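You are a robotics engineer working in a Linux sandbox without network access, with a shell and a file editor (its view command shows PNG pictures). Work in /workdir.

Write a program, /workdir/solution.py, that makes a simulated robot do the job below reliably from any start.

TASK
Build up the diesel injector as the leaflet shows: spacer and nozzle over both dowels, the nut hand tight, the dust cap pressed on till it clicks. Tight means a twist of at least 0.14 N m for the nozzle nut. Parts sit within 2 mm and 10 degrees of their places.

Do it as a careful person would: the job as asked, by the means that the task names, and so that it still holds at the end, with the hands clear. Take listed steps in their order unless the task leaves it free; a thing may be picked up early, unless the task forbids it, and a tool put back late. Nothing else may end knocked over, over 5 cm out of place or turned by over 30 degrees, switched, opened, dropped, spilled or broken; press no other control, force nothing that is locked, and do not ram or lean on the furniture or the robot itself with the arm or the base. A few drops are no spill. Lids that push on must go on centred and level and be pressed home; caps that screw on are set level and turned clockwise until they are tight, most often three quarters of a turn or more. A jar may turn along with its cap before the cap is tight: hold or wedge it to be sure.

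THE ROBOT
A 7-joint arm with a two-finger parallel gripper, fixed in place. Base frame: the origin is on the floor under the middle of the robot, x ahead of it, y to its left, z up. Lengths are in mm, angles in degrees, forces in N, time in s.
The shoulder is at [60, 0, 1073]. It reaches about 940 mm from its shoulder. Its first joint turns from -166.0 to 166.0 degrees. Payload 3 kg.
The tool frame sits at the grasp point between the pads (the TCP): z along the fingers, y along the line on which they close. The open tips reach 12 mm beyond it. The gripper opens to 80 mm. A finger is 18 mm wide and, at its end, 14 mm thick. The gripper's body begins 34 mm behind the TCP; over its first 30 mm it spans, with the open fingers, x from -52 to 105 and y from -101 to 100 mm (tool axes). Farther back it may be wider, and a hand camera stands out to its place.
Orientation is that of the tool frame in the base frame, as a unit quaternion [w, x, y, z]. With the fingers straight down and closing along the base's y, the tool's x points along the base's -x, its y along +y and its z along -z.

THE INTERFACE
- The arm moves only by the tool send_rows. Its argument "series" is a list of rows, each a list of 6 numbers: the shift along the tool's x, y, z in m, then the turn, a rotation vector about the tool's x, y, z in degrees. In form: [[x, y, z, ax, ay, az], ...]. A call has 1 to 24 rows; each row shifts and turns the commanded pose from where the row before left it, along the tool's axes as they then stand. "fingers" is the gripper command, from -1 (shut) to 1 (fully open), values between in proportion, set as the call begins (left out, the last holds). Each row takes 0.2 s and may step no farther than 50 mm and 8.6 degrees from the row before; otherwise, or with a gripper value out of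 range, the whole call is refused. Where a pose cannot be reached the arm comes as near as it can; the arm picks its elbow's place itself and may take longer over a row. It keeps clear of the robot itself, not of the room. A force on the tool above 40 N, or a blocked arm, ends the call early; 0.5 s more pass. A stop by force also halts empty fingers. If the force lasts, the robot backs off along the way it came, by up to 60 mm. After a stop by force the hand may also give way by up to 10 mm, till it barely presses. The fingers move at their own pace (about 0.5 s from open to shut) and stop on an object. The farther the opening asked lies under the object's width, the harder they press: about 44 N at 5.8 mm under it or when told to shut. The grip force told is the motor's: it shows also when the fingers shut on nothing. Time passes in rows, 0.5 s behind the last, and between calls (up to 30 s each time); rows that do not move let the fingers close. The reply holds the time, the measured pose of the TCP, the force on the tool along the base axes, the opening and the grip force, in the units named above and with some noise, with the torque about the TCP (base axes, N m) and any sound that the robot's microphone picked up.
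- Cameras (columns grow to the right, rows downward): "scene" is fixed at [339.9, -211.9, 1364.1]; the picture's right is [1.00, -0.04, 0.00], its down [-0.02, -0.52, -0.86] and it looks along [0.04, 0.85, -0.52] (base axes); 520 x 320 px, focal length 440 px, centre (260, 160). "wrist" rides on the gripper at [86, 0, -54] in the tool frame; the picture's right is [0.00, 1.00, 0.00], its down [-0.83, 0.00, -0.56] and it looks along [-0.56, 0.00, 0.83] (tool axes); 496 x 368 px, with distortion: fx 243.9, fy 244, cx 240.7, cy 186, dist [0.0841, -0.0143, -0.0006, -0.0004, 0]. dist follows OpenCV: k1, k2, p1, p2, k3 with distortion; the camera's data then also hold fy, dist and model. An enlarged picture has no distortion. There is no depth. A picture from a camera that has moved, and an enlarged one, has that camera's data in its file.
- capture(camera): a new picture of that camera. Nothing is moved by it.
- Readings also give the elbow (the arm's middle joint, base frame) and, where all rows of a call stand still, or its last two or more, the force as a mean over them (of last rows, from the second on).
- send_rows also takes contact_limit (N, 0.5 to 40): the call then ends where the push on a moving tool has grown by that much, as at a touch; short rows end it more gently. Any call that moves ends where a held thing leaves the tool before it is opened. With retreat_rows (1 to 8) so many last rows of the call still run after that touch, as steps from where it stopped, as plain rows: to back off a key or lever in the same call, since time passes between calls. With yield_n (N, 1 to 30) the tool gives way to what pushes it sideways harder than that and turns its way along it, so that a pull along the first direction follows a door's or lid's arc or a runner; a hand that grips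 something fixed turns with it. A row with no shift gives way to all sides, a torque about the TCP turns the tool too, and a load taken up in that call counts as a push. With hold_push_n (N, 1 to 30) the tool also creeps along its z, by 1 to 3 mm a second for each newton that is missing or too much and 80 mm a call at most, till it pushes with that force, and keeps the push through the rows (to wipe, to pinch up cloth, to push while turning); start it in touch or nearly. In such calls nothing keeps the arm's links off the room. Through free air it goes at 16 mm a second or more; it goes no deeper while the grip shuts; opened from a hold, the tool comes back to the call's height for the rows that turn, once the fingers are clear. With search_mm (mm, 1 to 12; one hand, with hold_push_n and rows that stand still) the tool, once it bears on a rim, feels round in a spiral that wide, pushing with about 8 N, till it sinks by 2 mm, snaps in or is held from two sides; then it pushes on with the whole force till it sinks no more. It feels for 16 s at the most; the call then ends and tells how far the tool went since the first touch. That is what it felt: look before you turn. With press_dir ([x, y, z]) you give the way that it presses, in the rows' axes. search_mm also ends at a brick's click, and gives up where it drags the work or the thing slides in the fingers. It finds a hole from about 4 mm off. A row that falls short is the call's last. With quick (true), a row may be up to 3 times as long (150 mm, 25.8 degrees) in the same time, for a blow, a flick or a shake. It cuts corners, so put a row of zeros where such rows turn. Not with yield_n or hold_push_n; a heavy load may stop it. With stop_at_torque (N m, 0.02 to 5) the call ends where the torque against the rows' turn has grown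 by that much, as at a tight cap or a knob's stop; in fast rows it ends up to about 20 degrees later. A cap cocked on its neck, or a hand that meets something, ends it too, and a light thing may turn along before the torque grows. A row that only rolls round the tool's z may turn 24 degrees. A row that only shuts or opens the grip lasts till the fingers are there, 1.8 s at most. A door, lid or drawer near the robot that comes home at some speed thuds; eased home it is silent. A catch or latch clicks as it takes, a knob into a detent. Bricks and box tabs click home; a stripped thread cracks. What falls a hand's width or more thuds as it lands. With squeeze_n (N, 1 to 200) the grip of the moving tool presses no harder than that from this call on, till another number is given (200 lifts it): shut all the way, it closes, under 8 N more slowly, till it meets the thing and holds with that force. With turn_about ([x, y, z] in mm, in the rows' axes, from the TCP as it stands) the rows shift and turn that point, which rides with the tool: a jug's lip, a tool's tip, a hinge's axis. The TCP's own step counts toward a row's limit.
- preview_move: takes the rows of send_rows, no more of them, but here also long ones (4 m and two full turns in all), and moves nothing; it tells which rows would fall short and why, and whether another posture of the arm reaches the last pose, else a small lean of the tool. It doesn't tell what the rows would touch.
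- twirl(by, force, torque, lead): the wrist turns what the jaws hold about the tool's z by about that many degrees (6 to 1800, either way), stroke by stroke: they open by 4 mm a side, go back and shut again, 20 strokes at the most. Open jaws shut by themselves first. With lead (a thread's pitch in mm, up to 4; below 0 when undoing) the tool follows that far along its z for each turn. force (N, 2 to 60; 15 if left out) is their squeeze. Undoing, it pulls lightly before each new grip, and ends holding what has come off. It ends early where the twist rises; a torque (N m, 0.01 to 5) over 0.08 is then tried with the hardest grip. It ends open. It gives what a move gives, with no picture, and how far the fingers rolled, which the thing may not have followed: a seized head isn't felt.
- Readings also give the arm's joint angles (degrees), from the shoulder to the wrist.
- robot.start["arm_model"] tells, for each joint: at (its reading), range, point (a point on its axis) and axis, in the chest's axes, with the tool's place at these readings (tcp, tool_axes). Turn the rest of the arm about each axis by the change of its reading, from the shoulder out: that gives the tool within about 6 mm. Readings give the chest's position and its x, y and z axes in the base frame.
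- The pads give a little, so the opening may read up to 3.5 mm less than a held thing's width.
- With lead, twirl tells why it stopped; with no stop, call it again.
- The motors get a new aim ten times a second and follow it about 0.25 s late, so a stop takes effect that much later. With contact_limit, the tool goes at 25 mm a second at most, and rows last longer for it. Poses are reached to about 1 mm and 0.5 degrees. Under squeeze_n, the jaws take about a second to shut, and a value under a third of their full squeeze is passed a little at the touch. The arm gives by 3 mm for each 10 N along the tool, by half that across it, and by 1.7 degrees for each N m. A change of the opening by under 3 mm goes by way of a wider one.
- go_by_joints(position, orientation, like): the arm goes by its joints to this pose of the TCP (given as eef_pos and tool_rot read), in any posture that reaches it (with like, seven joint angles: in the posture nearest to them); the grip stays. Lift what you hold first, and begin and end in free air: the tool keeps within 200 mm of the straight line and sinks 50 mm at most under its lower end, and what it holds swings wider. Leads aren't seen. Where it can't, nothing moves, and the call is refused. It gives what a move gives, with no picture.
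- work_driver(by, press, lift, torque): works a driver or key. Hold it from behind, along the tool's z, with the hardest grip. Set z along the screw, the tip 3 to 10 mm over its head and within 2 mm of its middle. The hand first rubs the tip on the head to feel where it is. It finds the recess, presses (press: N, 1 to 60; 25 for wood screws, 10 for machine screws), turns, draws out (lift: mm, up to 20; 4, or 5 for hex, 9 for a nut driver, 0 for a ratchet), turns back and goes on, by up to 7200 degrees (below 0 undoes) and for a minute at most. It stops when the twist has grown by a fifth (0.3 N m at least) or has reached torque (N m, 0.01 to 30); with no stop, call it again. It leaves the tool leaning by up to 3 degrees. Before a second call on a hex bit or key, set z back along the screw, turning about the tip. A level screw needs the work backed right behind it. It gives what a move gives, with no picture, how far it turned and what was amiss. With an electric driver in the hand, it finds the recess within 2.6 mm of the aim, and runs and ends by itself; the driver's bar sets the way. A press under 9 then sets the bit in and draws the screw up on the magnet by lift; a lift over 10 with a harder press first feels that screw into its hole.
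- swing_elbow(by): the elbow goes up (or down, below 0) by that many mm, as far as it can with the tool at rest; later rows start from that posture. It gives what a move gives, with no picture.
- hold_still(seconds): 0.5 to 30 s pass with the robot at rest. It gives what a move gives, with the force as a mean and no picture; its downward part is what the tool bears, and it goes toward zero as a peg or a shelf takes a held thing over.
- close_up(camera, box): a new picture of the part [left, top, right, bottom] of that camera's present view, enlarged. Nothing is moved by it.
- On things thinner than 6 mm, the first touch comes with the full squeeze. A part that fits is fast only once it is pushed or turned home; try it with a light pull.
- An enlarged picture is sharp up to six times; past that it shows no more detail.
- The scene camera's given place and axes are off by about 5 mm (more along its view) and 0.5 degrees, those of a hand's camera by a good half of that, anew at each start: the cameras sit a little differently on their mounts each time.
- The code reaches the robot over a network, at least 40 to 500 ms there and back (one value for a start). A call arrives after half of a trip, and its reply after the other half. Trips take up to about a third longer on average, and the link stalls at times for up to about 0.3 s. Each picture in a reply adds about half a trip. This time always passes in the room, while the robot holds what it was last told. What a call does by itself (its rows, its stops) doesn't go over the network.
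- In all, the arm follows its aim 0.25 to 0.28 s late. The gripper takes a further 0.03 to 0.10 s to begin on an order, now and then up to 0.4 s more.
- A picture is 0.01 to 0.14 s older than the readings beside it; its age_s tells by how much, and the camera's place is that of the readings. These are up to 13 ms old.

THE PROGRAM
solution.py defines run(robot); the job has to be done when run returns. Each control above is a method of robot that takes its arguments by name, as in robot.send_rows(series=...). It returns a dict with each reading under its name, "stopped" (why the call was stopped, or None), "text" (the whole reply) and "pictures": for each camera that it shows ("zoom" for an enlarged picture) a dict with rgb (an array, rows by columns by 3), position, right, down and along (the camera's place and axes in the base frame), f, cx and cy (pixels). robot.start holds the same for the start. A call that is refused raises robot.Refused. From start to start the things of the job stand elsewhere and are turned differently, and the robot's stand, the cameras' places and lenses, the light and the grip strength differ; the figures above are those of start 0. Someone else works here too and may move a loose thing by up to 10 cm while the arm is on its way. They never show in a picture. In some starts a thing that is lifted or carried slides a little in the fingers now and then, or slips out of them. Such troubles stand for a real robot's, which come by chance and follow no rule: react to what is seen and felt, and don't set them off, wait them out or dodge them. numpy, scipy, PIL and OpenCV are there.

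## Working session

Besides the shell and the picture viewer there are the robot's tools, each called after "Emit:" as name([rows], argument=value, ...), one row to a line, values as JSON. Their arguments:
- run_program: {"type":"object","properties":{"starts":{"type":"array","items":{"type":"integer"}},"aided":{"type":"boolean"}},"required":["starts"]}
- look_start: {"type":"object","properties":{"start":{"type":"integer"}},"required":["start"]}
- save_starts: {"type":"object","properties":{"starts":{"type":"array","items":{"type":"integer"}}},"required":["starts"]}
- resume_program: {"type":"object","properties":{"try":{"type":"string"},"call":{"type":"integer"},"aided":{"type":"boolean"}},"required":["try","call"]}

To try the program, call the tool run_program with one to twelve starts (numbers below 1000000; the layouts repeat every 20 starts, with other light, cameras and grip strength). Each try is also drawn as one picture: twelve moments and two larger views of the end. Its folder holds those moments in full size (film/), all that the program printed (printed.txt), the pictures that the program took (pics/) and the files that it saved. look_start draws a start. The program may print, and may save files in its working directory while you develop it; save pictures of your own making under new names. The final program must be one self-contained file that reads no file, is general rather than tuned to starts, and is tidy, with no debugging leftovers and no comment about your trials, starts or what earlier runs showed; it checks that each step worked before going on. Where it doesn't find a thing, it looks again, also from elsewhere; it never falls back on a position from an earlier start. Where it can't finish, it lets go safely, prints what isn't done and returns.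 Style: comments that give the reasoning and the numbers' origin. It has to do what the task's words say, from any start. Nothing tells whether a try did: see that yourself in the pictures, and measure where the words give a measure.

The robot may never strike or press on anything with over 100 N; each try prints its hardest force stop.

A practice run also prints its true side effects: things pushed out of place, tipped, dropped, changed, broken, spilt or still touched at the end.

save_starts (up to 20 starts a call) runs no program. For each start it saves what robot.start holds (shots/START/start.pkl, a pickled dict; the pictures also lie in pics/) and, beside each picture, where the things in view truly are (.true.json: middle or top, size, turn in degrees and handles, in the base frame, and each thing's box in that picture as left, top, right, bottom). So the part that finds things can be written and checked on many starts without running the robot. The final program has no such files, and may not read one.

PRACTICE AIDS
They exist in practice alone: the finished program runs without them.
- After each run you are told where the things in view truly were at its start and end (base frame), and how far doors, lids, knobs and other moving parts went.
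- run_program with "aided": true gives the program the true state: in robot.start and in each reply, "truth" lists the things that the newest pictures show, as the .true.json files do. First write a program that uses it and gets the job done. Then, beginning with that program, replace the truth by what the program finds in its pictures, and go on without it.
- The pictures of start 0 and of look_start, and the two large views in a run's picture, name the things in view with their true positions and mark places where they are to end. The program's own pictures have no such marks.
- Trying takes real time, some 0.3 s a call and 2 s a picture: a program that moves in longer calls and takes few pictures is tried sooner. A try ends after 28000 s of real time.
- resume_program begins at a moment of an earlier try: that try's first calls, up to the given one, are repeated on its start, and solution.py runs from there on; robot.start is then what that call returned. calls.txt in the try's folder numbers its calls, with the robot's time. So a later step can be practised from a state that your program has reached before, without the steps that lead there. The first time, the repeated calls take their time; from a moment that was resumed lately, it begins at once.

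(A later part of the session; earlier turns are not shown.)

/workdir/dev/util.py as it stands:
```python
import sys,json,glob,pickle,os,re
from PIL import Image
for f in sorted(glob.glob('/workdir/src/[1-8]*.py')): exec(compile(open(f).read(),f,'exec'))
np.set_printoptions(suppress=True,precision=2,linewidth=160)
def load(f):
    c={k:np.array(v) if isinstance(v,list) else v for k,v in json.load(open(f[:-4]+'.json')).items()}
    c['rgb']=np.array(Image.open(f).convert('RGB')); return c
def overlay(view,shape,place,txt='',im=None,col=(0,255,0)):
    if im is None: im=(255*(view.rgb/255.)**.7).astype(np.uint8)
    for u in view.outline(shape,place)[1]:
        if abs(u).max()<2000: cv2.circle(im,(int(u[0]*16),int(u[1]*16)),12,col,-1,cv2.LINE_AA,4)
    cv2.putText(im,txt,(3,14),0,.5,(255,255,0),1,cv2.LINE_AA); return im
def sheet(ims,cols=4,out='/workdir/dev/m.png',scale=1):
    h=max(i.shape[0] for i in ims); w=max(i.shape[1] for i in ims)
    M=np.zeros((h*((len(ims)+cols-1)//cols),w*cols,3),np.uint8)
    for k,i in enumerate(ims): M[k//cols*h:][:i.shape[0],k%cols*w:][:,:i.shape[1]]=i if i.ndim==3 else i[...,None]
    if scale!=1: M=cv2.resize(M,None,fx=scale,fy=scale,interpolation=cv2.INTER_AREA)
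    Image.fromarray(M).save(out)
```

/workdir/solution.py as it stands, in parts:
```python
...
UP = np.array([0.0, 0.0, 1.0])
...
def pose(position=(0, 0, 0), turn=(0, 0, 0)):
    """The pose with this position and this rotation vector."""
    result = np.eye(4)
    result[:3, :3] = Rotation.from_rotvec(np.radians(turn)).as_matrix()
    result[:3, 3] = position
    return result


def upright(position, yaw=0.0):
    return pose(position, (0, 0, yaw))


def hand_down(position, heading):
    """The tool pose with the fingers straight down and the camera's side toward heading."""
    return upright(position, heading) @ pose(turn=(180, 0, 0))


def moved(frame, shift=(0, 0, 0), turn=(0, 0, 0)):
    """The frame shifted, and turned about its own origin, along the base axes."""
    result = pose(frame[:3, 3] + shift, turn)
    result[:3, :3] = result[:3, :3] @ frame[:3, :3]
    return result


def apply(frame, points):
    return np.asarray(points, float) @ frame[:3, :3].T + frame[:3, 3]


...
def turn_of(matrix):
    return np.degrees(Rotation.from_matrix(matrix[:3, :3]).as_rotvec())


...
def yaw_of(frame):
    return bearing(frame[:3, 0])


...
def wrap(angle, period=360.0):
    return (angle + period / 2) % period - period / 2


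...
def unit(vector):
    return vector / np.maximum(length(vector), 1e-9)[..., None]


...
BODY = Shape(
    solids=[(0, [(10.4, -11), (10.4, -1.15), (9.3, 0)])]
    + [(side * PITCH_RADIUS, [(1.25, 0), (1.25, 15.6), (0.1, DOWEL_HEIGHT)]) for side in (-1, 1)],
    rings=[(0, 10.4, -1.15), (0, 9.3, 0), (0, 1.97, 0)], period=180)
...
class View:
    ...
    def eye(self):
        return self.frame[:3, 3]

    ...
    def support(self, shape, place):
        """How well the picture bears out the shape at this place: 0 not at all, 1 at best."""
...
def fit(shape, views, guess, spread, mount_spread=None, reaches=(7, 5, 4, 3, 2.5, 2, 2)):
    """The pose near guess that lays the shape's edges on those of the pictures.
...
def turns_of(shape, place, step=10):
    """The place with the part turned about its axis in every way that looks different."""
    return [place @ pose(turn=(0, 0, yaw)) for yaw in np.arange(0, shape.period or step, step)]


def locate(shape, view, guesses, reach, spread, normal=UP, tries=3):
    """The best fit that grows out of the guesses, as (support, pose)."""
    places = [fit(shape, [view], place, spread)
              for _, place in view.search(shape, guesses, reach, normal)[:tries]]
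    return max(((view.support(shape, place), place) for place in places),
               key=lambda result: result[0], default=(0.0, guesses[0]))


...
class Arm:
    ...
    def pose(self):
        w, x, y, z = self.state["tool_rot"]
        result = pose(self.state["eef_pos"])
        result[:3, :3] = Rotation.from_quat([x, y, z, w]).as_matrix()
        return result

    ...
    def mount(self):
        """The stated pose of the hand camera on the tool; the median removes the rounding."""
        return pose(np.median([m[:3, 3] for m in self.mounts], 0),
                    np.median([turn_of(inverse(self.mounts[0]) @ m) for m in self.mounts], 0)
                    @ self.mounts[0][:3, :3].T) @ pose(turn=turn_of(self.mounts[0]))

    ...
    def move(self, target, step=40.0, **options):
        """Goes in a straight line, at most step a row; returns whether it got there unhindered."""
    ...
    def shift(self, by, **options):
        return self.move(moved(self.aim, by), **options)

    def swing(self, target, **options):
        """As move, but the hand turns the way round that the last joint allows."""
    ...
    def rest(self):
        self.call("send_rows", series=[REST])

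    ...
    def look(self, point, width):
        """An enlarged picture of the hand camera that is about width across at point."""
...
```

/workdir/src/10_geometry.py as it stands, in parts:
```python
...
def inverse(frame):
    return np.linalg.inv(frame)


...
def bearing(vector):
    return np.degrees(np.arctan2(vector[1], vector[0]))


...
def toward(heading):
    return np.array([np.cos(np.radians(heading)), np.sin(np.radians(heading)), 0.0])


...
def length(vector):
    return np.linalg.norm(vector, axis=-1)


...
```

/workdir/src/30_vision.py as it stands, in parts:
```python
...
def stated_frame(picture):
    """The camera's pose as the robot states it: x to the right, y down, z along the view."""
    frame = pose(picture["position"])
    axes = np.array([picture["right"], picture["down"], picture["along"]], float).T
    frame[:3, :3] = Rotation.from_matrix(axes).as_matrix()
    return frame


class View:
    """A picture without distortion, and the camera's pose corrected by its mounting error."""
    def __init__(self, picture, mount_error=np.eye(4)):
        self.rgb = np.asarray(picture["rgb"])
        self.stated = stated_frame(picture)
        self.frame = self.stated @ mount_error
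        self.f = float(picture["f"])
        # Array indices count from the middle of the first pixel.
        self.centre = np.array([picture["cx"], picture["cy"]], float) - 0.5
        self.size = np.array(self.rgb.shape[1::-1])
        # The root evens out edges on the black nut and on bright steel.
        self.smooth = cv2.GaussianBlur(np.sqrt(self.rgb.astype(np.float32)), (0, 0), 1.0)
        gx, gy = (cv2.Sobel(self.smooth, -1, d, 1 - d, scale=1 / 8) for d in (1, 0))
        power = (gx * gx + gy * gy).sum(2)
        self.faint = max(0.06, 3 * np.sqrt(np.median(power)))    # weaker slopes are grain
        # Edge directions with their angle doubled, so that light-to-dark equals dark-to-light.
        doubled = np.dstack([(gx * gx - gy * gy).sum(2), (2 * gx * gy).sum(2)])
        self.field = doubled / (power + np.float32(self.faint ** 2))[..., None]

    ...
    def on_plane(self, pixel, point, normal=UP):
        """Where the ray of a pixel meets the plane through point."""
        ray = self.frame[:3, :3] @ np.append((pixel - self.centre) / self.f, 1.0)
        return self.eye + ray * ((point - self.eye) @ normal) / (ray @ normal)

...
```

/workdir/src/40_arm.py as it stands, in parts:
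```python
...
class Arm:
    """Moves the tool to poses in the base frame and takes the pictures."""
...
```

```bash
cd /workdir; cat > dev/t2.py <<'E'
from util import *
ims=[]
for s in range(20):
    d=pickle.load(open(f'shots/{s}/start.pkl','rb')); v=View(d['pictures']['scene'])
    rgb=cv2.GaussianBlur(v.rgb.astype(np.float32),(0,0),1)
    blue=(rgb[...,2]-rgb[...,0])/(rgb[...,2]+rgb[...,0]+10)
    m=(blue>0.14).astype(np.uint8); m=cv2.morphologyEx(m,cv2.MORPH_CLOSE,np.ones((5,5)))
    n,lab,stt,cen=cv2.connectedComponentsWithStats(m); g=rgb.mean(2)
    o=[]
    for k in range(1,n):
        if stt[k,4]<100: continue
        b=(lab==k).astype(np.uint8); ring=(cv2.dilate(b,np.ones((11,11)))>cv2.dilate(b,np.ones((5,5))))
        P=v.on_plane(cen[k],np.array([0,0,765.])); mm=length(P-v.eye)/v.f
        o.append((round(np.percentile(g[ring],75)/np.median(g[b>0]),2),int(stt[k,4]*mm*mm),round(float(np.median(blue[b>0])),2),P[:2].round().tolist()))
    print(s,sorted(o)[:3], (inverse(Arm(type('R',(),{'start':d})).pose)@stated_frame(d['pictures']['wrist']))[:3,3],d['pictures']['wrist']['dist'][0],d['pictures']['wrist']['cx'])
E
python3 dev/t2.py | sed 's/np.float32//g'
```

```text
0 [((0.72), 9600, 0.19, [524.0, 466.0]), ((2.28), 2064, 0.16, [591.0, 723.0]), ((2.33), 1821, 0.16, [625.0, 1175.0])] [ 86.5   0.3 -54.5] 0.0841 240.7
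1 [((1.04), 6027, 0.17, [635.0, 94.0]), ((2.23), 1176, 0.15, [1082.0, 78.0]), ((2.39), 4366, 0.15, [931.0, -121.0])] [ 86.3  -0.4 -54.2] 0.0841 240.7
2 [((1.09), 957, 0.14, [480.0, 675.0]), ((1.48), 2349, 0.16, [198.0, 634.0]), ((2.13), 1189, 0.15, [496.0, 932.0])] [ 85.9  -0.4 -54.3] 0.0841 240.7
3 [((0.85), 7972, 0.18, [312.0, 445.0]), ((2.37), 6764, 0.17, [728.0, 439.0]), ((2.41), 1808, 0.17, [580.0, 534.0])] [ 86.4   0.3 -54.1] 0.0841 240.7
4 [((0.72), 6541, 0.18, [760.0, 99.0]), ((2.21), 1655, 0.16, [1001.0, 168.0]), ((2.28), 1520, 0.17, [1147.0, 567.0])] [ 86.   -0.2 -54. ] 0.0841 240.7
5 [((0.98), 6153, 0.16, [641.0, 55.0]), ((2.24), 1369, 0.16, [849.0, -51.0]), ((2.31), 1833, 0.16, [1016.0, 16.0])] [ 85.8   0.3 -54.2] 0.0841 240.7
6 [((1.01), 5393, 0.16, [385.0, 451.0]), ((2.03), 1247, 0.15, [556.0, 892.0]), ((2.08), 1028, 0.15, [465.0, 684.0])] [ 86.6  -0.2 -54.2] 0.0841 240.7
7 [((0.71), 7762, 0.19, [458.0, 449.0]), ((2.09), 1487, 0.17, [618.0, 634.0]), ((2.26), 1338, 0.16, [616.0, 1003.0])] [ 86.6   0.5 -54. ] 0.0841 240.7
8 [((0.71), 8663, 0.19, [553.0, 415.0]), ((2.38), 2069, 0.17, [660.0, 1025.0]), ((2.4), 2185, 0.17, [718.0, 638.0])] [ 86.6   0.1 -54.2] 0.0841 240.7
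9 [((0.8), 8559, 0.19, [376.0, 593.0]), ((2.34), 2043, 0.17, [561.0, 744.0]), ((2.43), 7695, 0.18, [714.0, 658.0])] [ 85.9  -0.3 -54.2] 0.0841 240.7
10 [((0.72), 9125, 0.2, [357.0, 469.0]), ((2.31), 1462, 0.17, [284.0, 1123.0]), ((2.33), 1646, 0.17, [373.0, 705.0])] [ 86.6  -0.5 -54.2] 0.0841 240.7
11 [((0.86), 7870, 0.19, [331.0, 410.0]), ((2.39), 2130, 0.17, [497.0, 587.0]), ((2.47), 8095, 0.18, [627.0, 476.0])] [ 86.5  -0.3 -54.2] 0.0841 240.7
12 [((0.93), 6783, 0.17, [344.0, 478.0]), ((2.11), 1191, 0.15, [522.0, 637.0]), ((2.15), 1732, 0.15, [736.0, 882.0])] [ 86.5   0.  -54. ] 0.0841 240.7
13 [((0.73), 10515, 0.21, [643.0, 58.0]), ((2.3), 12469, 0.2, [920.0, -111.0]), ((2.33), 2840, 0.19, [893.0, 38.0])] [ 86.    -0.27 -54.  ] 0.0841 240.7
14 [((0.71), 8276, 0.19, [490.0, 428.0]), ((2.38), 2256, 0.17, [692.0, 584.0]), ((2.39), 1955, 0.17, [581.0, 967.0])] [ 86.6   0.3 -54.3] 0.0841 240.7
15 [((0.73), 10774, 0.2, [411.0, 488.0]), ((2.38), 11491, 0.2, [621.0, 652.0]), ((2.4), 2530, 0.19, [486.0, 719.0])] [ 86.3  -0.4 -54.3] 0.0841 240.7
16 [((0.77), 5960, 0.16, [359.0, 493.0]), ((2.31), 5237, 0.15, [641.0, 598.0])] [ 86.   -0.4 -53.8] 0.0841 240.7
17 [((1.01), 5845, 0.17, [381.0, 519.0]), ((2.07), 1020, 0.15, [616.0, 634.0]), ((2.08), 1530, 0.15, [804.0, 815.0])] [ 86.2  -0.6 -54.2] 0.0841 240.7
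18 [((0.87), 8482, 0.18, [534.0, 48.0]), ((2.43), 3076, 0.17, [904.0, 178.0]), ((2.43), 7684, 0.18, [779.0, -78.0])] [ 86.11   0.07 -54.23] 0.0841 240.7
19 [((0.72), 8004, 0.18, [465.0, 526.0]), ((2.3), 1842, 0.17, [697.0, 632.0]), ((2.37), 1691, 0.17, [646.0, 918.0])] [ 86.2   0.6 -54.1] 0.0841 240.7
```

```bash
cd /workdir; cat > dev/t2.py <<'E'
from util import *
ims=[]
for s in range(20):
    d=pickle.load(open(f'shots/{s}/start.pkl','rb')); v=View(d['pictures']['scene'])
    rgb=cv2.GaussianBlur(v.rgb.astype(np.float32),(0,0),1)
    blue=(rgb[...,2]-rgb[...,0])/(rgb[...,2]+rgb[...,0]+10); med=np.median(blue); blue-=med
    m=(blue>0.12).astype(np.uint8); m=cv2.morphologyEx(m,cv2.MORPH_CLOSE,np.ones((5,5)))
    n,lab,stt,cen=cv2.connectedComponentsWithStats(m); g=rgb.mean(2)
    o=[]
    for k in range(1,n):
        if stt[k,4]<100: continue
        b=(lab==k).astype(np.uint8); ring=(cv2.dilate(b,np.ones((11,11)))>cv2.dilate(b,np.ones((5,5))))
        P=v.on_plane(cen[k],np.array([0,0,765.])); mm=length(P-v.eye)/v.f
        o.append((round(float(np.percentile(g[ring],75)/np.median(g[b>0])),2),int(stt[k,4]*mm*mm),round(float(np.median(blue[b>0])),2),P[:2].round().tolist()))
    o=sorted(o); F=np.array(o[0][3]); hv=45 if bearing(F)>20 else 0
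    t={}
    for cam in ['scene','wrist']:
        for x in json.load(open(f'shots/{s}/pics/000_{cam}.true.json'))['things']: t[x['name']]=x
    print(s,round(float(med),2),o[:2],'r',int(length(F)),'az',int(bearing(F)),' '.join('%s(%d,%d)'%(k.split()[-1][:4],(np.array(x['centre'][:2])-F)@toward(hv+90)[:2],(np.array(x['centre'][:2])-F)@toward(hv)[:2]) for k,x in t.items()))
E
python3 dev/t2.py
```

```text
0 -0.01 [(0.73, 11098, 0.19, [527.0, 463.0]), (2.44, 12926, 0.18, [721.0, 642.0])] r 701 az 41 disc(16,-96) nozz(128,98) nut(108,-89) cap(-59,96)
1 -0.05 [(0.97, 9433, 0.21, [636.0, 87.0]), (2.46, 7412, 0.2, [929.0, -122.0])] r 641 az 7 disc(311,-58) nozz(78,132) nut(-37,102) cap(-93,-122)
2 -0.07 [(0.92, 9640, 0.19, [211.0, 624.0]), (2.58, 9360, 0.2, [497.0, 650.0])] r 658 az 71 disc(-107,104) nozz(-19,106) nut(-177,-130) cap(-10,-174) tray(-231,0)
3 -0.02 [(0.9, 9812, 0.2, [316.0, 444.0]), (2.43, 8123, 0.19, [729.0, 440.0])] r 544 az 54 disc(106,117) nozz(144,-128) nut(5,169) cap(-256,78) tray(-211,78) tray(188,52) leaf(-132,319)
4 -0.03 [(0.75, 9035, 0.19, [758.0, 90.0]), (2.4, 12646, 0.2, [1072.0, 44.0])] r 763 az 6 disc(132,-198) nozz(-46,-77) nut(-207,92) cap(28,90)
5 -0.05 [(0.83, 10508, 0.2, [642.0, 44.0]), (2.53, 8289, 0.21, [891.0, -218.0])] r 643 az 3 disc(82,47) nozz(34,123) nut(91,102) cap(-84,129) tray(-234,-2)
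6 -0.06 [(0.94, 9859, 0.21, [395.0, 445.0]), (2.48, 9604, 0.2, [614.0, 596.0])] r 595 az 48 disc(139,27) nozz(105,91) nut(-55,-101) cap(-119,-57) tray(-224,-4) tray(132,-39)
7 -0.02 [(0.73, 10065, 0.2, [462.0, 442.0]), (2.4, 11508, 0.19, [723.0, 540.0])] r 639 az 43 disc(352,-9) nozz(116,111) nut(86,-84) cap(9,-69) tray(243,0)
8 -0.01 [(0.73, 10001, 0.2, [555.0, 413.0]), (2.48, 12994, 0.19, [860.0, 584.0])] r 691 az 36 disc(131,147) nozz(-21,-66) nut(-21,141) cap(-105,-111) tray(-189,5)
9 -0.03 [(0.86, 10280, 0.21, [379.0, 591.0]), (2.46, 9221, 0.2, [713.0, 658.0])] r 702 az 57 disc(-127,66) nozz(-1,-159) nut(-3,-85) cap(-365,-67)
10 -0.01 [(0.73, 10219, 0.2, [358.0, 468.0]), (2.45, 2263, 0.17, [374.0, 708.0])] r 589 az 52 disc(70,-118) nozz(80,-65) nut(138,-93) cap(127,107) tray(-167,6) tray(252,6) leaf(133,253)
11 -0.03 [(0.92, 9534, 0.21, [335.0, 408.0]), (2.53, 9639, 0.2, [627.0, 476.0])] r 527 az 50 disc(141,-151) nozz(-120,-125) nut(-162,-108) cap(-154,-48) tray(-241,14)
12 -0.05 [(0.91, 9575, 0.21, [349.0, 474.0]), (2.38, 9059, 0.2, [691.0, 552.0])] r 588 az 53 disc(211,116) nozz(10,136) nut(-176,151) cap(-12,-107) tray(-228,7)
13 0.02 [(0.73, 10576, 0.19, [643.0, 57.0]), (2.31, 12838, 0.18, [921.0, -112.0])] r 645 az 5 disc(34,142) nozz(-36,132) nut(-9,-113) cap(-87,-43)
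14 -0.02 [(0.74, 9569, 0.2, [490.0, 428.0]), (2.49, 13976, 0.19, [833.0, 535.0])] r 650 az 41 disc(-90,-113) nozz(204,65) nut(112,82) cap(-27,-140) tray(-195,-9)
15 0.01 [(0.75, 11233, 0.19, [411.0, 488.0]), (2.39, 12129, 0.19, [621.0, 652.0])] r 638 az 49 disc(46,-127) nozz(304,135) nut(-82,-166) cap(7,126)
16 -0.05 [(0.77, 10163, 0.19, [367.0, 484.0]), (2.48, 9196, 0.19, [641.0, 594.0])] r 607 az 52 disc(152,59) nozz(191,149) nut(-171,41) cap(-81,-147) tray(247,-11)
17 -0.06 [(0.9, 10006, 0.21, [388.0, 516.0]), (2.48, 8402, 0.21, [779.0, 537.0])] r 645 az 53 disc(-65,132) nozz(160,91) nut(-87,-108) cap(-167,135)
18 -0.02 [(0.91, 10755, 0.2, [536.0, 43.0]), (2.47, 9078, 0.21, [779.0, -77.0])] r 537 az 4 disc(60,-61) nozz(-58,-89) nut(-28,-139) cap(-89,-141) tray(-233,4)
19 -0.02 [(0.74, 10428, 0.19, [469.0, 520.0]), (2.47, 2648, 0.18, [698.0, 634.0])] r 700 az 47 disc(46,-134) nozz(143,58) nut(-43,-86) cap(-244,-62)
```

```bash
cd /workdir; cat > src/50_fixture.py <<'E'

# ---------------------------------------------------------------- the fixture

BENCH_GUESS = 740.0     # the usual bench height; the true one follows from the fixture
FACE_HEIGHT = 105.7     # the injector body's top face above the bench


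def blue_fixture(view):
    """Roughly where the blue fixture stands on the bench, or None."""
    rgb = cv2.GaussianBlur(view.rgb.astype(np.float32), (0, 0), 1)
    blue = (rgb[..., 2] - rgb[..., 0]) / (rgb[..., 2] + rgb[..., 0] + 10)
    # Most of the room is grey, so the median is the camera's colour cast. The paint is 0.2 above.
    mask = (blue - np.median(blue) > 0.12).astype(np.uint8)
    mask = cv2.morphologyEx(mask, cv2.MORPH_CLOSE, np.ones((5, 5)))
    count, labels, stats, middles = cv2.connectedComponentsWithStats(mask)
    grey, found = rgb.mean(2), []
    for k in range(1, count):
        point = view.on_plane(middles[k], (BENCH_GUESS + 25) * UP)
        area = stats[k, cv2.CC_STAT_AREA] * (length(point - view.eye) / view.f) ** 2
        if not (3000 < area < 25000 and length(point[:2]) < 1000):    # it shows about 10000 mm2
            continue
        blob = (labels == k).astype(np.uint8)
        around = cv2.dilate(blob, np.ones((11, 11))) > cv2.dilate(blob, np.ones((5, 5)))
        # Its likenesses on the leaflet lie on paper over twice as bright as the blue.
        if np.percentile(grey[around], 75) < 1.6 * np.median(grey[blob > 0]):
            found.append((area, point))
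    return max(found, key=lambda entry: entry[0])[1] if found else None


def mount_error_from(views, places):
    """The mounting error that makes the places seen from several sides agree, and that place."""
    seen = [apply(inverse(view.frame), place[:3, 3]) for view, place in zip(views, places)]
    rows = [np.c_[np.eye(3), -view.stated[:3, :3]] for view in views]
    sides = [apply(view.stated, point) for view, point in zip(views, seen)]
    # The last three equations lean weakly toward no error at all.
    x = np.linalg.lstsq(np.vstack(rows + [np.c_[np.zeros((3, 3)), 0.05 * np.eye(3)]]),
                        np.concatenate(sides + [np.zeros(3)]), rcond=None)[0]
    return pose(x[3:]), x[:3]

E
cat > dev/exp3.py <<'E'
def run(robot):
    np.set_printoptions(suppress=True,precision=2)
    arm=Arm(robot); log=[]
    F=blue_fixture(View(robot.start['pictures']['scene'])); print('F',F)
    az=bearing(F); F[2]=BENCH_GUESS+FACE_HEIGHT
    arm.shift([0,0,max(0,1060-arm.aim[2,3])])
    arm.swing(hand_down(F+[0,0,200]-60*toward(az),az+180))
    arm.move(hand_down(F+[0,0,90],az+180))
    v=arm.look(F+[0,0,5],110)
    guesses=[g for dz in(-5,0,5) for g in turns_of(BODY,upright(F+[0,0,dz]))]
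    s,p=locate(BODY,v,guesses,30,[3,3,5,0,0,5]); print('first',s,p[:3,3],yaw_of(p))
    out=az+wrap(yaw_of(p)+90-az,180)
    views=[];places=[]
    for turn,h,lean in [(0,45,0),(-40,45,0),(0,50,25),(40,45,0),(150,45,0)]:
        t=hand_down(p[:3,3]+[0,0,h],out+180+turn)@pose(turn=(0,lean,0))
        arm.swing(t); arm.rest()
        v=arm.look(p[:3,3]+[0,0,5],45)
        yaw=yaw_of(p)
        s,q=locate(BODY,v,[moved(p,unit(v.eye-p[:3,3])*d) for d in(-4,0,4)],12,[4,4,4,0,0,2]); print('cal',s,q[:3,3],yaw_of(q))
        views.append(v); places.append(q)
    E,P=mount_error_from(views,places); print(E[:3,3],P)
    for v in views: v.frame=v.stated@E
    body=fit(BODY,views,upright(P,np.median([yaw_of(p)+wrap(yaw_of(q)-yaw_of(p),180) for q in places])),[2,2,2,0,0,2],[2,2,2,.3,.3,.3])
    arm.mount_error=inverse(views[0].stated)@views[0].frame
    print('RESULT',body[:3,3],yaw_of(body),arm.mount_error[:3,3],turn_of(arm.mount_error),[round(v.support(BODY,body),2) for v in views],arm.mount[:3,3])
    B=body[:3,3].copy(); B[2]=740
    arm.shift([0,0,60]); arm.swing(hand_down(B+[0,0,220]-60*toward(out),out+180))
    arm.move(hand_down(B+[0,0,360]-120*toward(out),out+180)); arm.rest()
    robot.close_up(camera='wrist',box=[0,0,496,368])
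    for box in ([0,0,256,190],[240,0,496,190],[0,120,256,310],[240,120,496,310]):
        robot.close_up(camera='wrist',box=box)
    pickle.dump((body,arm.mount_error,out),open('cal.pkl','wb'))
import pickle
E
cat src/[1-8]*.py dev/exp3.py > solution.py
```

```text
(no output)
```

Emit:
run_program(starts=[0,1,2,3,4,5,6,7,8,9])

```text
start 0: the program ran to its end; ended at 30 s after 28 calls; force stops 0; side effects: none; picture: runs/012_start0/film.png
truly, at the start (base frame, mm): spacer disc middle [447.0, 406.0, 745.0], turned 110.0 degrees; injector nozzle middle [506.0, 624.0, 759.0], turned -77.0 degrees; nozzle nut middle [387.0, 477.0, 762.0], turned -130.0 degrees; red dust cap middle [637.0, 489.0, 753.0], turned 179.0 degrees
truly, at the end (base frame, mm): spacer disc middle [447.0, 406.0, 745.0], turned 110.0 degrees; injector nozzle middle [506.0, 624.0, 759.0], turned -77.0 degrees; nozzle nut middle [387.0, 477.0, 762.0], turned -130.0 degrees; red dust cap middle [637.0, 489.0, 753.0], turned 179.0 degrees; white nut tray middle [658.0, 318.0, 746.0], turned -45.0 degrees; white nozzle tray middle [361.0, 615.0, 746.0], turned -45.0 degrees
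F [526.86 463.31 765.  ]
first 0.7130517664319043 [522.31 477.99 840.46] 155.52418102061952
cal 0.5635322694609501 [521.87 479.87 840.17] 155.66913145179916
cal 0.6058004694710253 [522.71 477.48 840.54] 157.28075925336006
cal 0.5722307745347746 [520.83 477.43 839.57] 155.3263449824706
cal 0.5851224281430758 [519.91 480.8  840.58] 156.01561566879482
cal 0.5179583874852048 [515.86 476.62 840.22] 156.0681673387358
[ 1.4   0.3  -6.13] [519.29 477.39 845.62]
RESULT [519.32 477.41 845.59] 157.77484303138326 [ 1.59 -0.12 -5.91] [-0.19 -0.11 -0.11] [0.54, 0.61, 0.59, 0.58, 0.53] [ 86.24   0.17 -54.21]

start 1: the program ran to its end; ended at 29 s after 28 calls; force stops 0; side effects: none; picture: runs/012_start1/film.png
truly, at the start (base frame, mm): spacer disc middle [578.0, 398.0, 745.0], turned -161.0 degrees; injector nozzle middle [768.0, 165.0, 759.0], turned 18.0 degrees; nozzle nut middle [738.0, 49.0, 762.0], turned -61.0 degrees; red dust cap middle [514.0, -6.0, 753.0], turned 107.0 degrees
truly, at the end (base frame, mm): spacer disc middle [578.0, 398.0, 745.0], turned -161.0 degrees; injector nozzle middle [768.0, 165.0, 759.0], turned 18.0 degrees; nozzle nut middle [738.0, 49.0, 762.0], turned -61.0 degrees; red dust cap middle [514.0, -6.0, 753.0], turned 107.0 degrees; white nut tray middle [640.0, -140.0, 746.0], turned -90.0 degrees; white nozzle tray middle [640.0, 280.0, 746.0], turned -90.0 degrees
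F [635.57  86.56 765.  ]
first 0.781311339852896 [660.08  69.81 843.33] 90.45740888266702
cal 0.7609846215186369 [659.43  69.6  844.03] 90.73337725680695
cal 0.7425479762090655 [658.17  66.92 844.07] 90.0759625664875
cal 0.7933181963796017 [658.23  69.53 841.97] 91.14878017337132
cal 0.7817197348628104 [658.65  72.68 843.77] 89.99058123198427
cal 0.7124303928341806 [651.33  72.06 843.86] 90.34864680468422
[ 0.22 -2.68 -3.9 ] [655.02  69.82 845.6 ]
RESULT [655.05  69.75 845.94] 90.06467458105332 [-0.62 -2.99 -3.98] [-0.22  0.37  0.06] [0.77, 0.74, 0.81, 0.76, 0.71] [ 86.26  -0.27 -54.2 ]

start 2: the program ran to its end; ended at 32 s after 28 calls; force stops 0; side effects: none; picture: runs/012_start2/film.png
truly, at the start (base frame, mm): spacer disc middle [361.0, 622.0, 745.0], turned -92.0 degrees; injector nozzle middle [300.0, 686.0, 759.0], turned 147.0 degrees; nozzle nut middle [244.0, 406.0, 762.0], turned 4.0 degrees; red dust cap middle [95.0, 493.0, 753.0], turned -5.0 degrees; white nut tray middle [375.0, 460.0, 746.0], turned -45.0 degrees
truly, at the end (base frame, mm): spacer disc middle [361.0, 622.0, 745.0], turned -92.0 degrees; injector nozzle middle [300.0, 686.0, 759.0], turned 147.0 degrees; nozzle nut middle [244.0, 406.0, 762.0], turned 4.0 degrees; red dust cap middle [95.0, 493.0, 753.0], turned -5.0 degrees; white nut tray middle [375.0, 460.0, 746.0], turned -45.0 degrees; white nozzle tray middle [78.0, 757.0, 746.0], turned -45.0 degrees
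F [210.55 624.35 765.  ]
first 0.7512829978300375 [235.25 617.38 844.02] 135.54179293058337
cal 0.781482008640289 [234.87 618.03 844.6 ] 135.29666853580338
cal 0.7511251382862945 [235.09 619.5  844.82] 135.55380630130756
cal 0.8026976854295914 [234.56 617.46 845.33] 135.23251317403486
cal 0.7989067956907537 [235.65 616.49 844.41] 135.02190672009374
cal 0.7521600524252876 [239.24 617.48 844.68] 135.31975159096731
[-1.35  2.4  -0.27] [237.11 618.28 846.15]
RESULT [237.12 618.33 846.7 ] 135.71290373737995 [-1.85  2.57 -0.58] [-0.04  0.16 -0.4 ] [0.78, 0.75, 0.79, 0.58, 0.76] [ 86.37  -0.4  -54.27]

start 3: the program ran to its end; ended at 29 s after 29 calls; force stops 0; side effects: none; picture: runs/012_start3/film.png
truly, at the start (base frame, mm): spacer disc middle [324.0, 602.0, 745.0], turned -42.0 degrees; injector nozzle middle [123.0, 455.0, 759.0], turned -85.0 degrees; nozzle nut middle [432.0, 568.0, 762.0], turned -106.0 degrees; red dust cap middle [553.0, 318.0, 757.0], turned 158.0 degrees; white nut tray middle [521.0, 350.0, 746.0], turned -67.0 degrees; white nozzle tray middle [220.0, 614.0, 746.0], turned -79.0 degrees; leaflet middle [636.0, 576.0, 873.0], turned -42.0 degrees
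truly, at the end (base frame, mm): spacer disc middle [324.0, 602.0, 745.0], turned -42.0 degrees; injector nozzle middle [123.0, 455.0, 759.0], turned -85.0 degrees; nozzle nut middle [432.0, 568.0, 762.0], turned -106.0 degrees; red dust cap middle [553.0, 318.0, 757.0], turned 158.0 degrees; white nozzle tray middle [220.0, 614.0, 746.0], turned -79.0 degrees; white nut tray middle [521.0, 350.0, 746.0], turned -67.0 degrees
F [315.63 443.55 765.  ]
first 0.7545744544334025 [343.51 443.25 849.32] 134.49585862599434
cal 0.7588370790301481 [343.25 442.95 850.72] 135.05037542063778
cal 0.7689970881568812 [343.5  442.81 850.61] 135.15951004472794
cal 0.8033358491840655 [344.55 444.36 849.8 ] 134.5516994587865
cal 0.7849579735537237 [342.33 442.44 850.62] 134.90457323325467
cal 0.7713564700656795 [342.83 441.26 850.75] 135.6666543138908
[-0.71 -3.35  4.04] [343.14 442.02 845.42]
RESULT [343.04 442.03 845.34] 135.59904806121523 [-1.24 -3.2   4.1 ] [ 0.06  0.19 -0.32] [0.38, 0.77, 0.8, 0.76, 0.77] [ 86.2    0.1  -54.06]

start 4: the program ran to its end; ended at 36 s after 28 calls; force stops 0; side effects: none; picture: runs/012_start4/film.png
truly, at the start (base frame, mm): spacer disc middle [560.0, 222.0, 745.0], turned -86.0 degrees; injector nozzle middle [681.0, 44.0, 759.0], turned 4.0 degrees; nozzle nut middle [850.0, -117.0, 766.0], turned -165.0 degrees; red dust cap middle [848.0, 118.0, 753.0], turned 48.0 degrees
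truly, at the end (base frame, mm): spacer disc middle [560.0, 222.0, 745.0], turned -86.0 degrees; injector nozzle middle [681.0, 44.0, 759.0], turned 4.0 degrees; nozzle nut middle [850.0, -117.0, 766.0], turned -165.0 degrees; red dust cap middle [848.0, 118.0, 753.0], turned 48.0 degrees; white nozzle tray middle [740.0, 330.0, 746.0], turned -90.0 degrees; white nut tray middle [791.0, -82.0, 746.0], turned -101.0 degrees
F [757.58  89.66 765.  ]
first 0.7785045509291973 [754.84 115.34 848.87] 89.991653026878
cal 0.7813331132908562 [753.51 115.45 849.83] 90.24105850298628
cal 0.7949219985567184 [751.22 117.68 850.02] 89.91065803585899
cal 0.8129073822264672 [755.4  115.28 850.27] 90.58163686214242
cal 0.8169591177200536 [756.53 115.13 849.79] 89.74728484517277
cal 0.7577987709103836 [758.92 121.74 849.8 ] 90.47656913731812
[ 3.95 -0.8   4.54] [755.36 119.35 845.66]
RESULT [755.37 119.29 845.75] 90.21722081231367 [ 3.13 -0.37  4.44] [ 0.17  0.33 -0.15] [0.77, 0.78, 0.81, 0.81, 0.75] [ 86.19  -0.21 -54.  ]

start 5: the program ran to its end; ended at 33 s after 28 calls; force stops 0; side effects: none; picture: runs/012_start5/film.png
truly, at the start (base frame, mm): spacer disc middle [689.0, 126.0, 745.0], turned -32.0 degrees; injector nozzle middle [765.0, 78.0, 759.0], turned -64.0 degrees; nozzle nut middle [744.0, 135.0, 762.0], turned 97.0 degrees; red dust cap middle [771.0, -41.0, 753.0], turned 63.0 degrees; white nut tray middle [640.0, -190.0, 746.0], turned -90.0 degrees
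truly, at the end (base frame, mm): spacer disc middle [689.0, 126.0, 745.0], turned -32.0 degrees; injector nozzle middle [765.0, 78.0, 759.0], turned -64.0 degrees; nozzle nut middle [744.0, 135.0, 762.0], turned 97.0 degrees; red dust cap middle [771.0, -41.0, 753.0], turned 63.0 degrees; white nozzle tray middle [640.0, 230.0, 746.0], turned -90.0 degrees; white nut tray middle [640.0, -190.0, 746.0], turned -90.0 degrees
F [642.17  43.5  765.  ]
first 0.6713665873601955 [655.88  18.42 845.7 ] 70.0151578379067
cal 0.5508398705300254 [654.62  19.22 847.46] 70.03365430798985
cal 0.5979218539889154 [654.64  19.3  847.54] 73.28563653238889
cal 0.6280133063103832 [655.35  18.8  846.91] 69.7802771128978
cal 0.5873307990948149 [655.61  19.27 847.22] 68.2437852003794
cal 0.5687957967986632 [655.82  20.35 847.17] 70.83712638015267
[ 0.79 -0.78  1.06] [655.15  19.85 845.97]
RESULT [655.16  19.87 845.91] 72.8962408845306 [ 0.2  -1.13  1.69] [-0.23  0.23 -0.3 ] [0.57, 0.43, 0.62, 0.5, 0.57] [ 85.85   0.05 -54.24]

start 6: the program ran to its end; ended at 37 s after 29 calls; force stops 0; side effects: none; picture: runs/012_start6/film.png
truly, at the start (base frame, mm): spacer disc middle [316.0, 563.0, 749.0], turned -45.0 degrees; injector nozzle middle [385.0, 584.0, 759.0], turned -27.0 degrees; nozzle nut middle [362.0, 334.0, 762.0], turned 147.0 degrees; red dust cap middle [439.0, 320.0, 753.0], turned -176.0 degrees; white nut tray middle [551.0, 283.0, 746.0], turned -45.0 degrees; white nozzle tray middle [273.0, 511.0, 746.0], turned -45.0 degrees
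truly, at the end (base frame, mm): spacer disc middle [316.0, 563.0, 749.0], turned -45.0 degrees; injector nozzle middle [385.0, 584.0, 759.0], turned -27.0 degrees; nozzle nut middle [362.0, 334.0, 762.0], turned 147.0 degrees; red dust cap middle [439.0, 320.0, 753.0], turned -176.0 degrees; white nozzle tray middle [273.0, 511.0, 746.0], turned -45.0 degrees; white nut tray middle [551.0, 283.0, 746.0], turned -45.0 degrees
F [395.24 445.06 765.  ]
first 0.7690668826494891 [414.11 441.69 843.24] 134.09866024750633
cal 0.7463274417762085 [414.15 441.61 842.91] 134.69162009625987
cal 0.7803464367283437 [413.79 440.86 842.98] 134.6112351165091
cal 0.7709059497122053 [413.26 440.84 842.85] 134.384359721717
cal 0.7606357885218 [414.22 442.49 843.11] 134.87169417553474
cal 0.7805094664860429 [412.3  442.6  843.22] 134.78691692647652
[ 0.96  0.97 -2.58] [413.09 441.86 845.7 ]
RESULT [412.99 441.79 845.64] 134.4716049736664 [ 1.13  0.73 -2.5 ] [-0.09 -0.03  0.27] [0.75, 0.78, 0.77, 0.64, 0.78] [ 86.49   0.41 -54.13]

start 7: the program ran to its end; ended at 29 s after 28 calls; force stops 0; side effects: none; picture: runs/012_start7/film.png
truly, at the start (base frame, mm): spacer disc middle [206.0, 685.0, 745.0], turned 71.0 degrees; injector nozzle middle [458.0, 603.0, 759.0], turned 69.0 degrees; nozzle nut middle [341.0, 443.0, 762.0], turned 143.0 degrees; red dust cap middle [406.0, 400.0, 753.0], turned -136.0 degrees; white nozzle tray middle [290.0, 615.0, 746.0], turned -45.0 degrees
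truly, at the end (base frame, mm): spacer disc middle [206.0, 685.0, 745.0], turned 71.0 degrees; injector nozzle middle [458.0, 603.0, 759.0], turned 69.0 degrees; nozzle nut middle [341.0, 443.0, 762.0], turned 143.0 degrees; red dust cap middle [406.0, 400.0, 753.0], turned -136.0 degrees; white nut tray middle [587.0, 318.0, 746.0], turned -45.0 degrees
F [462.21 442.37 765.  ]
first 0.33267558974842043 [468.26 430.33 841.  ] 129.4232907229371
cal 0.2642644827349982 [462.   422.02 835.21] 129.4521081713143
cal 0.07172808225401689 [484.48 431.18 840.51] 129.12177441188925
cal 0.264682633311668 [473.75 433.34 843.48] 129.33624716484945
cal 0.1565078392424373 [467.09 417.74 839.11] 129.44903158841126
cal 0.184360999152087 [480.63 423.96 839.39] 128.8457223785869
[-6.54 -4.83 15.05] [476.79 424.36 824.28]
RESULT [477.06 424.28 823.25] 128.7242491095798 [-6.38 -5.27 14.45] [ 0.02 -0.06  0.12] [-0.05, -0.0, 0.08, 0.04, -0.07] [ 86.16   0.38 -54.22]

start 8: the program ran to its end; ended at 29 s after 29 calls; force stops 0; side effects: none; picture: runs/012_start8/film.png
truly, at the start (base frame, mm): spacer disc middle [566.0, 610.0, 745.0], turned -77.0 degrees; injector nozzle middle [523.0, 351.0, 759.0], turned 90.0 degrees; nozzle nut middle [670.0, 498.0, 762.0], turned 152.0 degrees; red dust cap middle [551.0, 260.0, 753.0], turned 130.0 degrees; white nut tray middle [693.0, 283.0, 746.0], turned -45.0 degrees
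truly, at the end (base frame, mm): spacer disc middle [566.0, 610.0, 745.0], turned -77.0 degrees; injector nozzle middle [523.0, 351.0, 759.0], turned 90.0 degrees; nozzle nut middle [670.0, 498.0, 762.0], turned 152.0 degrees; red dust cap middle [551.0, 260.0, 753.0], turned 130.0 degrees; white nut tray middle [693.0, 283.0, 746.0], turned -45.0 degrees; white nozzle tray middle [462.0, 628.0, 746.0], turned -75.0 degrees
F [555.32 413.26 765.  ]
first 0.7978874729747467 [553.35 443.2  848.6 ] 136.16134642074843
cal 0.77458435474219 [552.68 442.11 849.37] 136.9407671921518
cal 0.7688728849795596 [553.   443.29 849.58] 135.36422261508957
cal 0.7986305956781183 [554.05 443.12 849.64] 136.4628278422189
cal 0.7765785731728588 [553.24 440.72 849.24] 135.11899908926563
cal 0.7310295374652179 [556.74 440.95 849.55] 136.11726922220524
[-1.48 -0.91  4.03] [554.81 442.03 845.57]
RESULT [554.8  442.   845.72] 135.742557182567 [-2.33 -0.09  3.71] [ 0.33  0.33 -0.34] [0.73, 0.77, 0.78, 0.76, 0.76] [ 86.5    0.16 -54.18]

start 9: the program ran to its end; ended at 31 s after 28 calls; force stops 0; side effects: none; picture: runs/012_start9/film.png
truly, at the start (base frame, mm): spacer disc middle [516.0, 548.0, 745.0], turned 140.0 degrees; injector nozzle middle [267.0, 477.0, 759.0], turned -163.0 degrees; nozzle nut middle [321.0, 528.0, 762.0], turned -41.0 degrees; red dust cap middle [590.0, 285.0, 753.0], turned 9.0 degrees
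truly, at the end (base frame, mm): spacer disc middle [516.0, 548.0, 745.0], turned 140.0 degrees; injector nozzle middle [267.0, 477.0, 759.0], turned -163.0 degrees; nozzle nut middle [321.0, 528.0, 762.0], turned -41.0 degrees; red dust cap middle [590.0, 285.0, 753.0], turned 9.0 degrees; white nozzle tray middle [254.0, 721.0, 746.0], turned -45.0 degrees; white nut tray middle [551.0, 424.0, 746.0], turned -45.0 degrees
F [379.49 591.43 765.  ]
first 0.3620095963395027 [370.82 591.7  850.09] 150.27455303471828
cal 0.29094784247620487 [364.7  584.   845.53] 150.30359244577272
cal 0.15471397665394793 [359.99 584.78 850.1 ] 150.66245647080126
cal 0.24153041102631903 [375.29 599.75 851.04] 150.23737929206266
cal 0.06794638748778996 [378.   588.84 847.79] 150.3277937613054
cal 0.16051631830829116 [378.76 583.12 846.25] 150.37933796881686
[ -1.84 -17.04  35.55] [371.7  587.71 809.39]
RESULT [371.61 587.65 808.51] 149.71188600843576 [ -2.1  -17.39  35.94] [ 0.05  0.05 -0.11] [0.09, 0.11, 0.12, 0.01, -0.04] [ 86.17  -0.09 -54.2 ]
```

```bash
cd /workdir; grep -h -E "RESULT|first|Error" runs/01[2-9]*/printed.txt runs/02*/printed.txt
```

```text
first 0.7130517664319043 [522.31 477.99 840.46] 155.52418102061952
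RESULT [519.32 477.41 845.59] 157.77484303138326 [ 1.59 -0.12 -5.91] [-0.19 -0.11 -0.11] [0.54, 0.61, 0.59, 0.58, 0.53] [ 86.24   0.17 -54.21]
first 0.781311339852896 [660.08  69.81 843.33] 90.45740888266702
RESULT [655.05  69.75 845.94] 90.06467458105332 [-0.62 -2.99 -3.98] [-0.22  0.37  0.06] [0.77, 0.74, 0.81, 0.76, 0.71] [ 86.26  -0.27 -54.2 ]
first 0.7512829978300375 [235.25 617.38 844.02] 135.54179293058337
RESULT [237.12 618.33 846.7 ] 135.71290373737995 [-1.85  2.57 -0.58] [-0.04  0.16 -0.4 ] [0.78, 0.75, 0.79, 0.58, 0.76] [ 86.37  -0.4  -54.27]
first 0.7545744544334025 [343.51 443.25 849.32] 134.49585862599434
RESULT [343.04 442.03 845.34] 135.59904806121523 [-1.24 -3.2   4.1 ] [ 0.06  0.19 -0.32] [0.38, 0.77, 0.8, 0.76, 0.77] [ 86.2    0.1  -54.06]
first 0.7785045509291973 [754.84 115.34 848.87] 89.991653026878
RESULT [755.37 119.29 845.75] 90.21722081231367 [ 3.13 -0.37  4.44] [ 0.17  0.33 -0.15] [0.77, 0.78, 0.81, 0.81, 0.75] [ 86.19  -0.21 -54.  ]
first 0.6713665873601955 [655.88  18.42 845.7 ] 70.0151578379067
RESULT [655.16  19.87 845.91] 72.8962408845306 [ 0.2  -1.13  1.69] [-0.23  0.23 -0.3 ] [0.57, 0.43, 0.62, 0.5, 0.57] [ 85.85   0.05 -54.24]
first 0.7690668826494891 [414.11 441.69 843.24] 134.09866024750633
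RESULT [412.99 441.79 845.64] 134.4716049736664 [ 1.13  0.73 -2.5 ] [-0.09 -0.03  0.27] [0.75, 0.78, 0.77, 0.64, 0.78] [ 86.49   0.41 -54.13]
first 0.33267558974842043 [468.26 430.33 841.  ] 129.4232907229371
RESULT [477.06 424.28 823.25] 128.7242491095798 [-6.38 -5.27 14.45] [ 0.02 -0.06  0.12] [-0.05, -0.0, 0.08, 0.04, -0.07] [ 86.16   0.38 -54.22]
first 0.7978874729747467 [553.35 443.2  848.6 ] 136.16134642074843
RESULT [554.8  442.   845.72] 135.742557182567 [-2.33 -0.09  3.71] [ 0.33  0.33 -0.34] [0.73, 0.77, 0.78, 0.76, 0.76] [ 86.5    0.16 -54.18]
first 0.3620095963395027 [370.82 591.7  850.09] 150.27455303471828
RESULT [371.61 587.65 808.51] 149.71188600843576 [ -2.1  -17.39  35.94] [ 0.05  0.05 -0.11] [0.09, 0.11, 0.12, 0.01, -0.04] [ 86.17  -0.09 -54.2 ]grep: runs/02*/printed.txt: No such file or directory
```

```bash
cd /workdir; cat > dev/exp4.py <<'E'
def run(robot):
    np.set_printoptions(suppress=True,precision=2)
    arm=Arm(robot)
    F=blue_fixture(View(robot.start['pictures']['scene']))
    az=bearing(F); F[2]=BENCH_GUESS+FACE_HEIGHT+100
    arm.shift([0,0,max(0,1060-arm.aim[2,3])])
    for turn in (-90,-90,0,0,90,90,170,170):
        arm.swing(hand_down(F-60*toward(az),az+180+turn)); a=arm.pose; arm.rest(); b=arm.pose
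        v=arm.look(F,100); arm.rest(); c=arm.pose
        m=inverse(b)@v.stated
        print(turn,(b-a)[:3,3],(c-b)[:3,3],'mount',m[:3,3],turn_of(pose(turn=(0,0,-90))@pose(turn=(0,34.2,0))@m) if 0 else turn_of(inverse(arm.mounts[0])@m))
E
cat src/[1-8]*.py dev/exp4.py > solution.py
```

```text
(no output)
```

Emit:
run_program(starts=[2,6,7])

```text
start 2: the program ran to its end; ended at 27 s after 33 calls; force stops 0; side effects: none; picture: runs/013_start2/film.png
truly, at the start (base frame, mm): spacer disc middle [361.0, 622.0, 745.0], turned -92.0 degrees; injector nozzle middle [300.0, 686.0, 759.0], turned 147.0 degrees; nozzle nut middle [244.0, 406.0, 762.0], turned 4.0 degrees; red dust cap middle [95.0, 493.0, 753.0], turned -5.0 degrees; white nut tray middle [375.0, 460.0, 746.0], turned -45.0 degrees
truly, at the end (base frame, mm): spacer disc middle [361.0, 622.0, 745.0], turned -92.0 degrees; injector nozzle middle [300.0, 686.0, 759.0], turned 147.0 degrees; nozzle nut middle [244.0, 406.0, 762.0], turned 4.0 degrees; red dust cap middle [95.0, 493.0, 753.0], turned -5.0 degrees; white nut tray middle [375.0, 460.0, 746.0], turned -45.0 degrees; white nozzle tray middle [78.0, 757.0, 746.0], turned -45.0 degrees; leaflet middle [455.0, 811.0, 873.0], turned -58.0 degrees
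-90 [ 0.  -0.3 -0.2] [ 0.  -0.1  0. ] mount [ 85.96  -0.12 -54.14] [ 0.06 -0.1   0.05]
-90 [0. 0. 0.] [0. 0. 0.] mount [ 85.99  -0.02 -54.14] [ 0.05 -0.1   0.05]
0 [-0.3  0.1  0.1] [0. 0. 0.] mount [ 86.34   0.01 -54.34] [ 0.07 -0.09  0.02]
0 [0. 0. 0.] [0. 0. 0.] mount [ 86.34   0.01 -54.24] [ 0.07 -0.08  0.02]
90 [-0.2  0.1  0.4] [0. 0. 0.] mount [ 86.47   0.08 -54.23] [0.1  0.08 0.03]
90 [0. 0. 0.] [0. 0. 0.] mount [ 86.47   0.08 -54.13] [0.1  0.08 0.03]
170 [-0.3  0.  -0.2] [0.1 0.  0. ] mount [ 86.11   0.62 -54.04] [ 0.05  0.03 -0.01]
170 [0. 0. 0.] [0. 0. 0.] mount [ 86.06   0.53 -54.04] [ 0.05  0.03 -0.01]

start 6: the program ran to its end; ended at 34 s after 33 calls; force stops 0; side effects: none; picture: runs/013_start6/film.png
truly, at the start (base frame, mm): spacer disc middle [316.0, 563.0, 749.0], turned -45.0 degrees; injector nozzle middle [385.0, 584.0, 759.0], turned -27.0 degrees; nozzle nut middle [362.0, 334.0, 762.0], turned 147.0 degrees; red dust cap middle [439.0, 320.0, 753.0], turned -176.0 degrees; white nut tray middle [551.0, 283.0, 746.0], turned -45.0 degrees; white nozzle tray middle [273.0, 511.0, 746.0], turned -45.0 degrees
truly, at the end (base frame, mm): spacer disc middle [316.0, 563.0, 749.0], turned -45.0 degrees; injector nozzle middle [385.0, 584.0, 759.0], turned -27.0 degrees; nozzle nut middle [362.0, 334.0, 762.0], turned 147.0 degrees; red dust cap middle [439.0, 320.0, 753.0], turned -176.0 degrees; white nozzle tray middle [273.0, 511.0, 746.0], turned -45.0 degrees; white nut tray middle [551.0, 283.0, 746.0], turned -45.0 degrees; leaflet middle [518.0, 721.0, 873.0], turned -42.0 degrees
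-90 [ 0.  -0.5  0.2] [0. 0. 0.] mount [ 86.48  -0.55 -54.1 ] [-0.01 -0.04  0.06]
-90 [0. 0. 0.] [0. 0. 0.] mount [ 86.48  -0.55 -54.  ] [-0.01 -0.04  0.06]
0 [ 0.   0.  -0.1] [0. 0. 0.] mount [ 86.38   0.47 -54.38] [-0.05  0.02  0.12]
0 [0. 0. 0.] [0.  0.  0.1] mount [ 86.45   0.4  -54.38] [-0.05  0.02  0.12]
90 [0. 0. 0.] [0. 0. 0.] mount [ 85.85   0.34 -54.38] [-0.12  0.05  0.03]
90 [0. 0. 0.] [0. 0. 0.] mount [ 85.85   0.34 -54.38] [-0.12  0.05  0.03]
170 [0. 0. 0.] [-0.1  0.   0. ] mount [ 85.91  -0.17 -54.22] [-0.11 -0.05  0.01]
170 [0. 0. 0.] [-0.1  0.   0. ] mount [ 85.91  -0.17 -54.12] [-0.11 -0.05  0.01]

start 7: the program ran to its end; ended at 26 s after 33 calls; force stops 0; side effects: none; picture: runs/013_start7/film.png
truly, at the start (base frame, mm): spacer disc middle [206.0, 685.0, 745.0], turned 71.0 degrees; injector nozzle middle [458.0, 603.0, 759.0], turned 69.0 degrees; nozzle nut middle [341.0, 443.0, 762.0], turned 143.0 degrees; red dust cap middle [406.0, 400.0, 753.0], turned -136.0 degrees; white nozzle tray middle [290.0, 615.0, 746.0], turned -45.0 degrees
truly, at the end (base frame, mm): spacer disc middle [206.0, 685.0, 745.0], turned 71.0 degrees; injector nozzle middle [458.0, 603.0, 759.0], turned 69.0 degrees; nozzle nut middle [341.0, 443.0, 762.0], turned 143.0 degrees; red dust cap middle [406.0, 400.0, 753.0], turned -136.0 degrees; white nut tray middle [587.0, 318.0, 746.0], turned -45.0 degrees; white nozzle tray middle [290.0, 615.0, 746.0], turned -45.0 degrees; leaflet middle [689.0, 654.0, 873.0], turned -56.0 degrees
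-90 [-0.5  0.1  0.2] [0. 0. 0.] mount [ 86.78  -0.13 -53.9 ] [-0.06 -0.03 -0.07]
-90 [0. 0. 0.] [0. 0. 0.] mount [ 86.78  -0.13 -53.9 ] [-0.06 -0.04 -0.07]
0 [-0.1  0.2 -0.1] [0. 0. 0.] mount [ 86.11   0.19 -54.34] [-0.    0.03  0.08]
0 [0. 0. 0.] [0. 0. 0.] mount [ 86.11  -0.03 -54.34] [-0.01  0.11 -0.04]
90 [ 0.1 -0.5  0.3] [0. 0. 0.] mount [ 85.75  -0.34 -54.18] [-0.11  0.03  0.11]
90 [0. 0. 0.] [0.  0.1 0. ] mount [ 85.75  -0.34 -54.18] [-0.11  0.03  0.11]
170 [ 0.3  0.1 -0.1] [-0.1  0.   0. ] mount [ 86.16  -0.34 -54.01] [-0.22 -0.01  0.08]
170 [0. 0. 0.] [0. 0. 0.] mount [ 86.24  -0.29 -54.01] [-0.22 -0.01  0.08]
```

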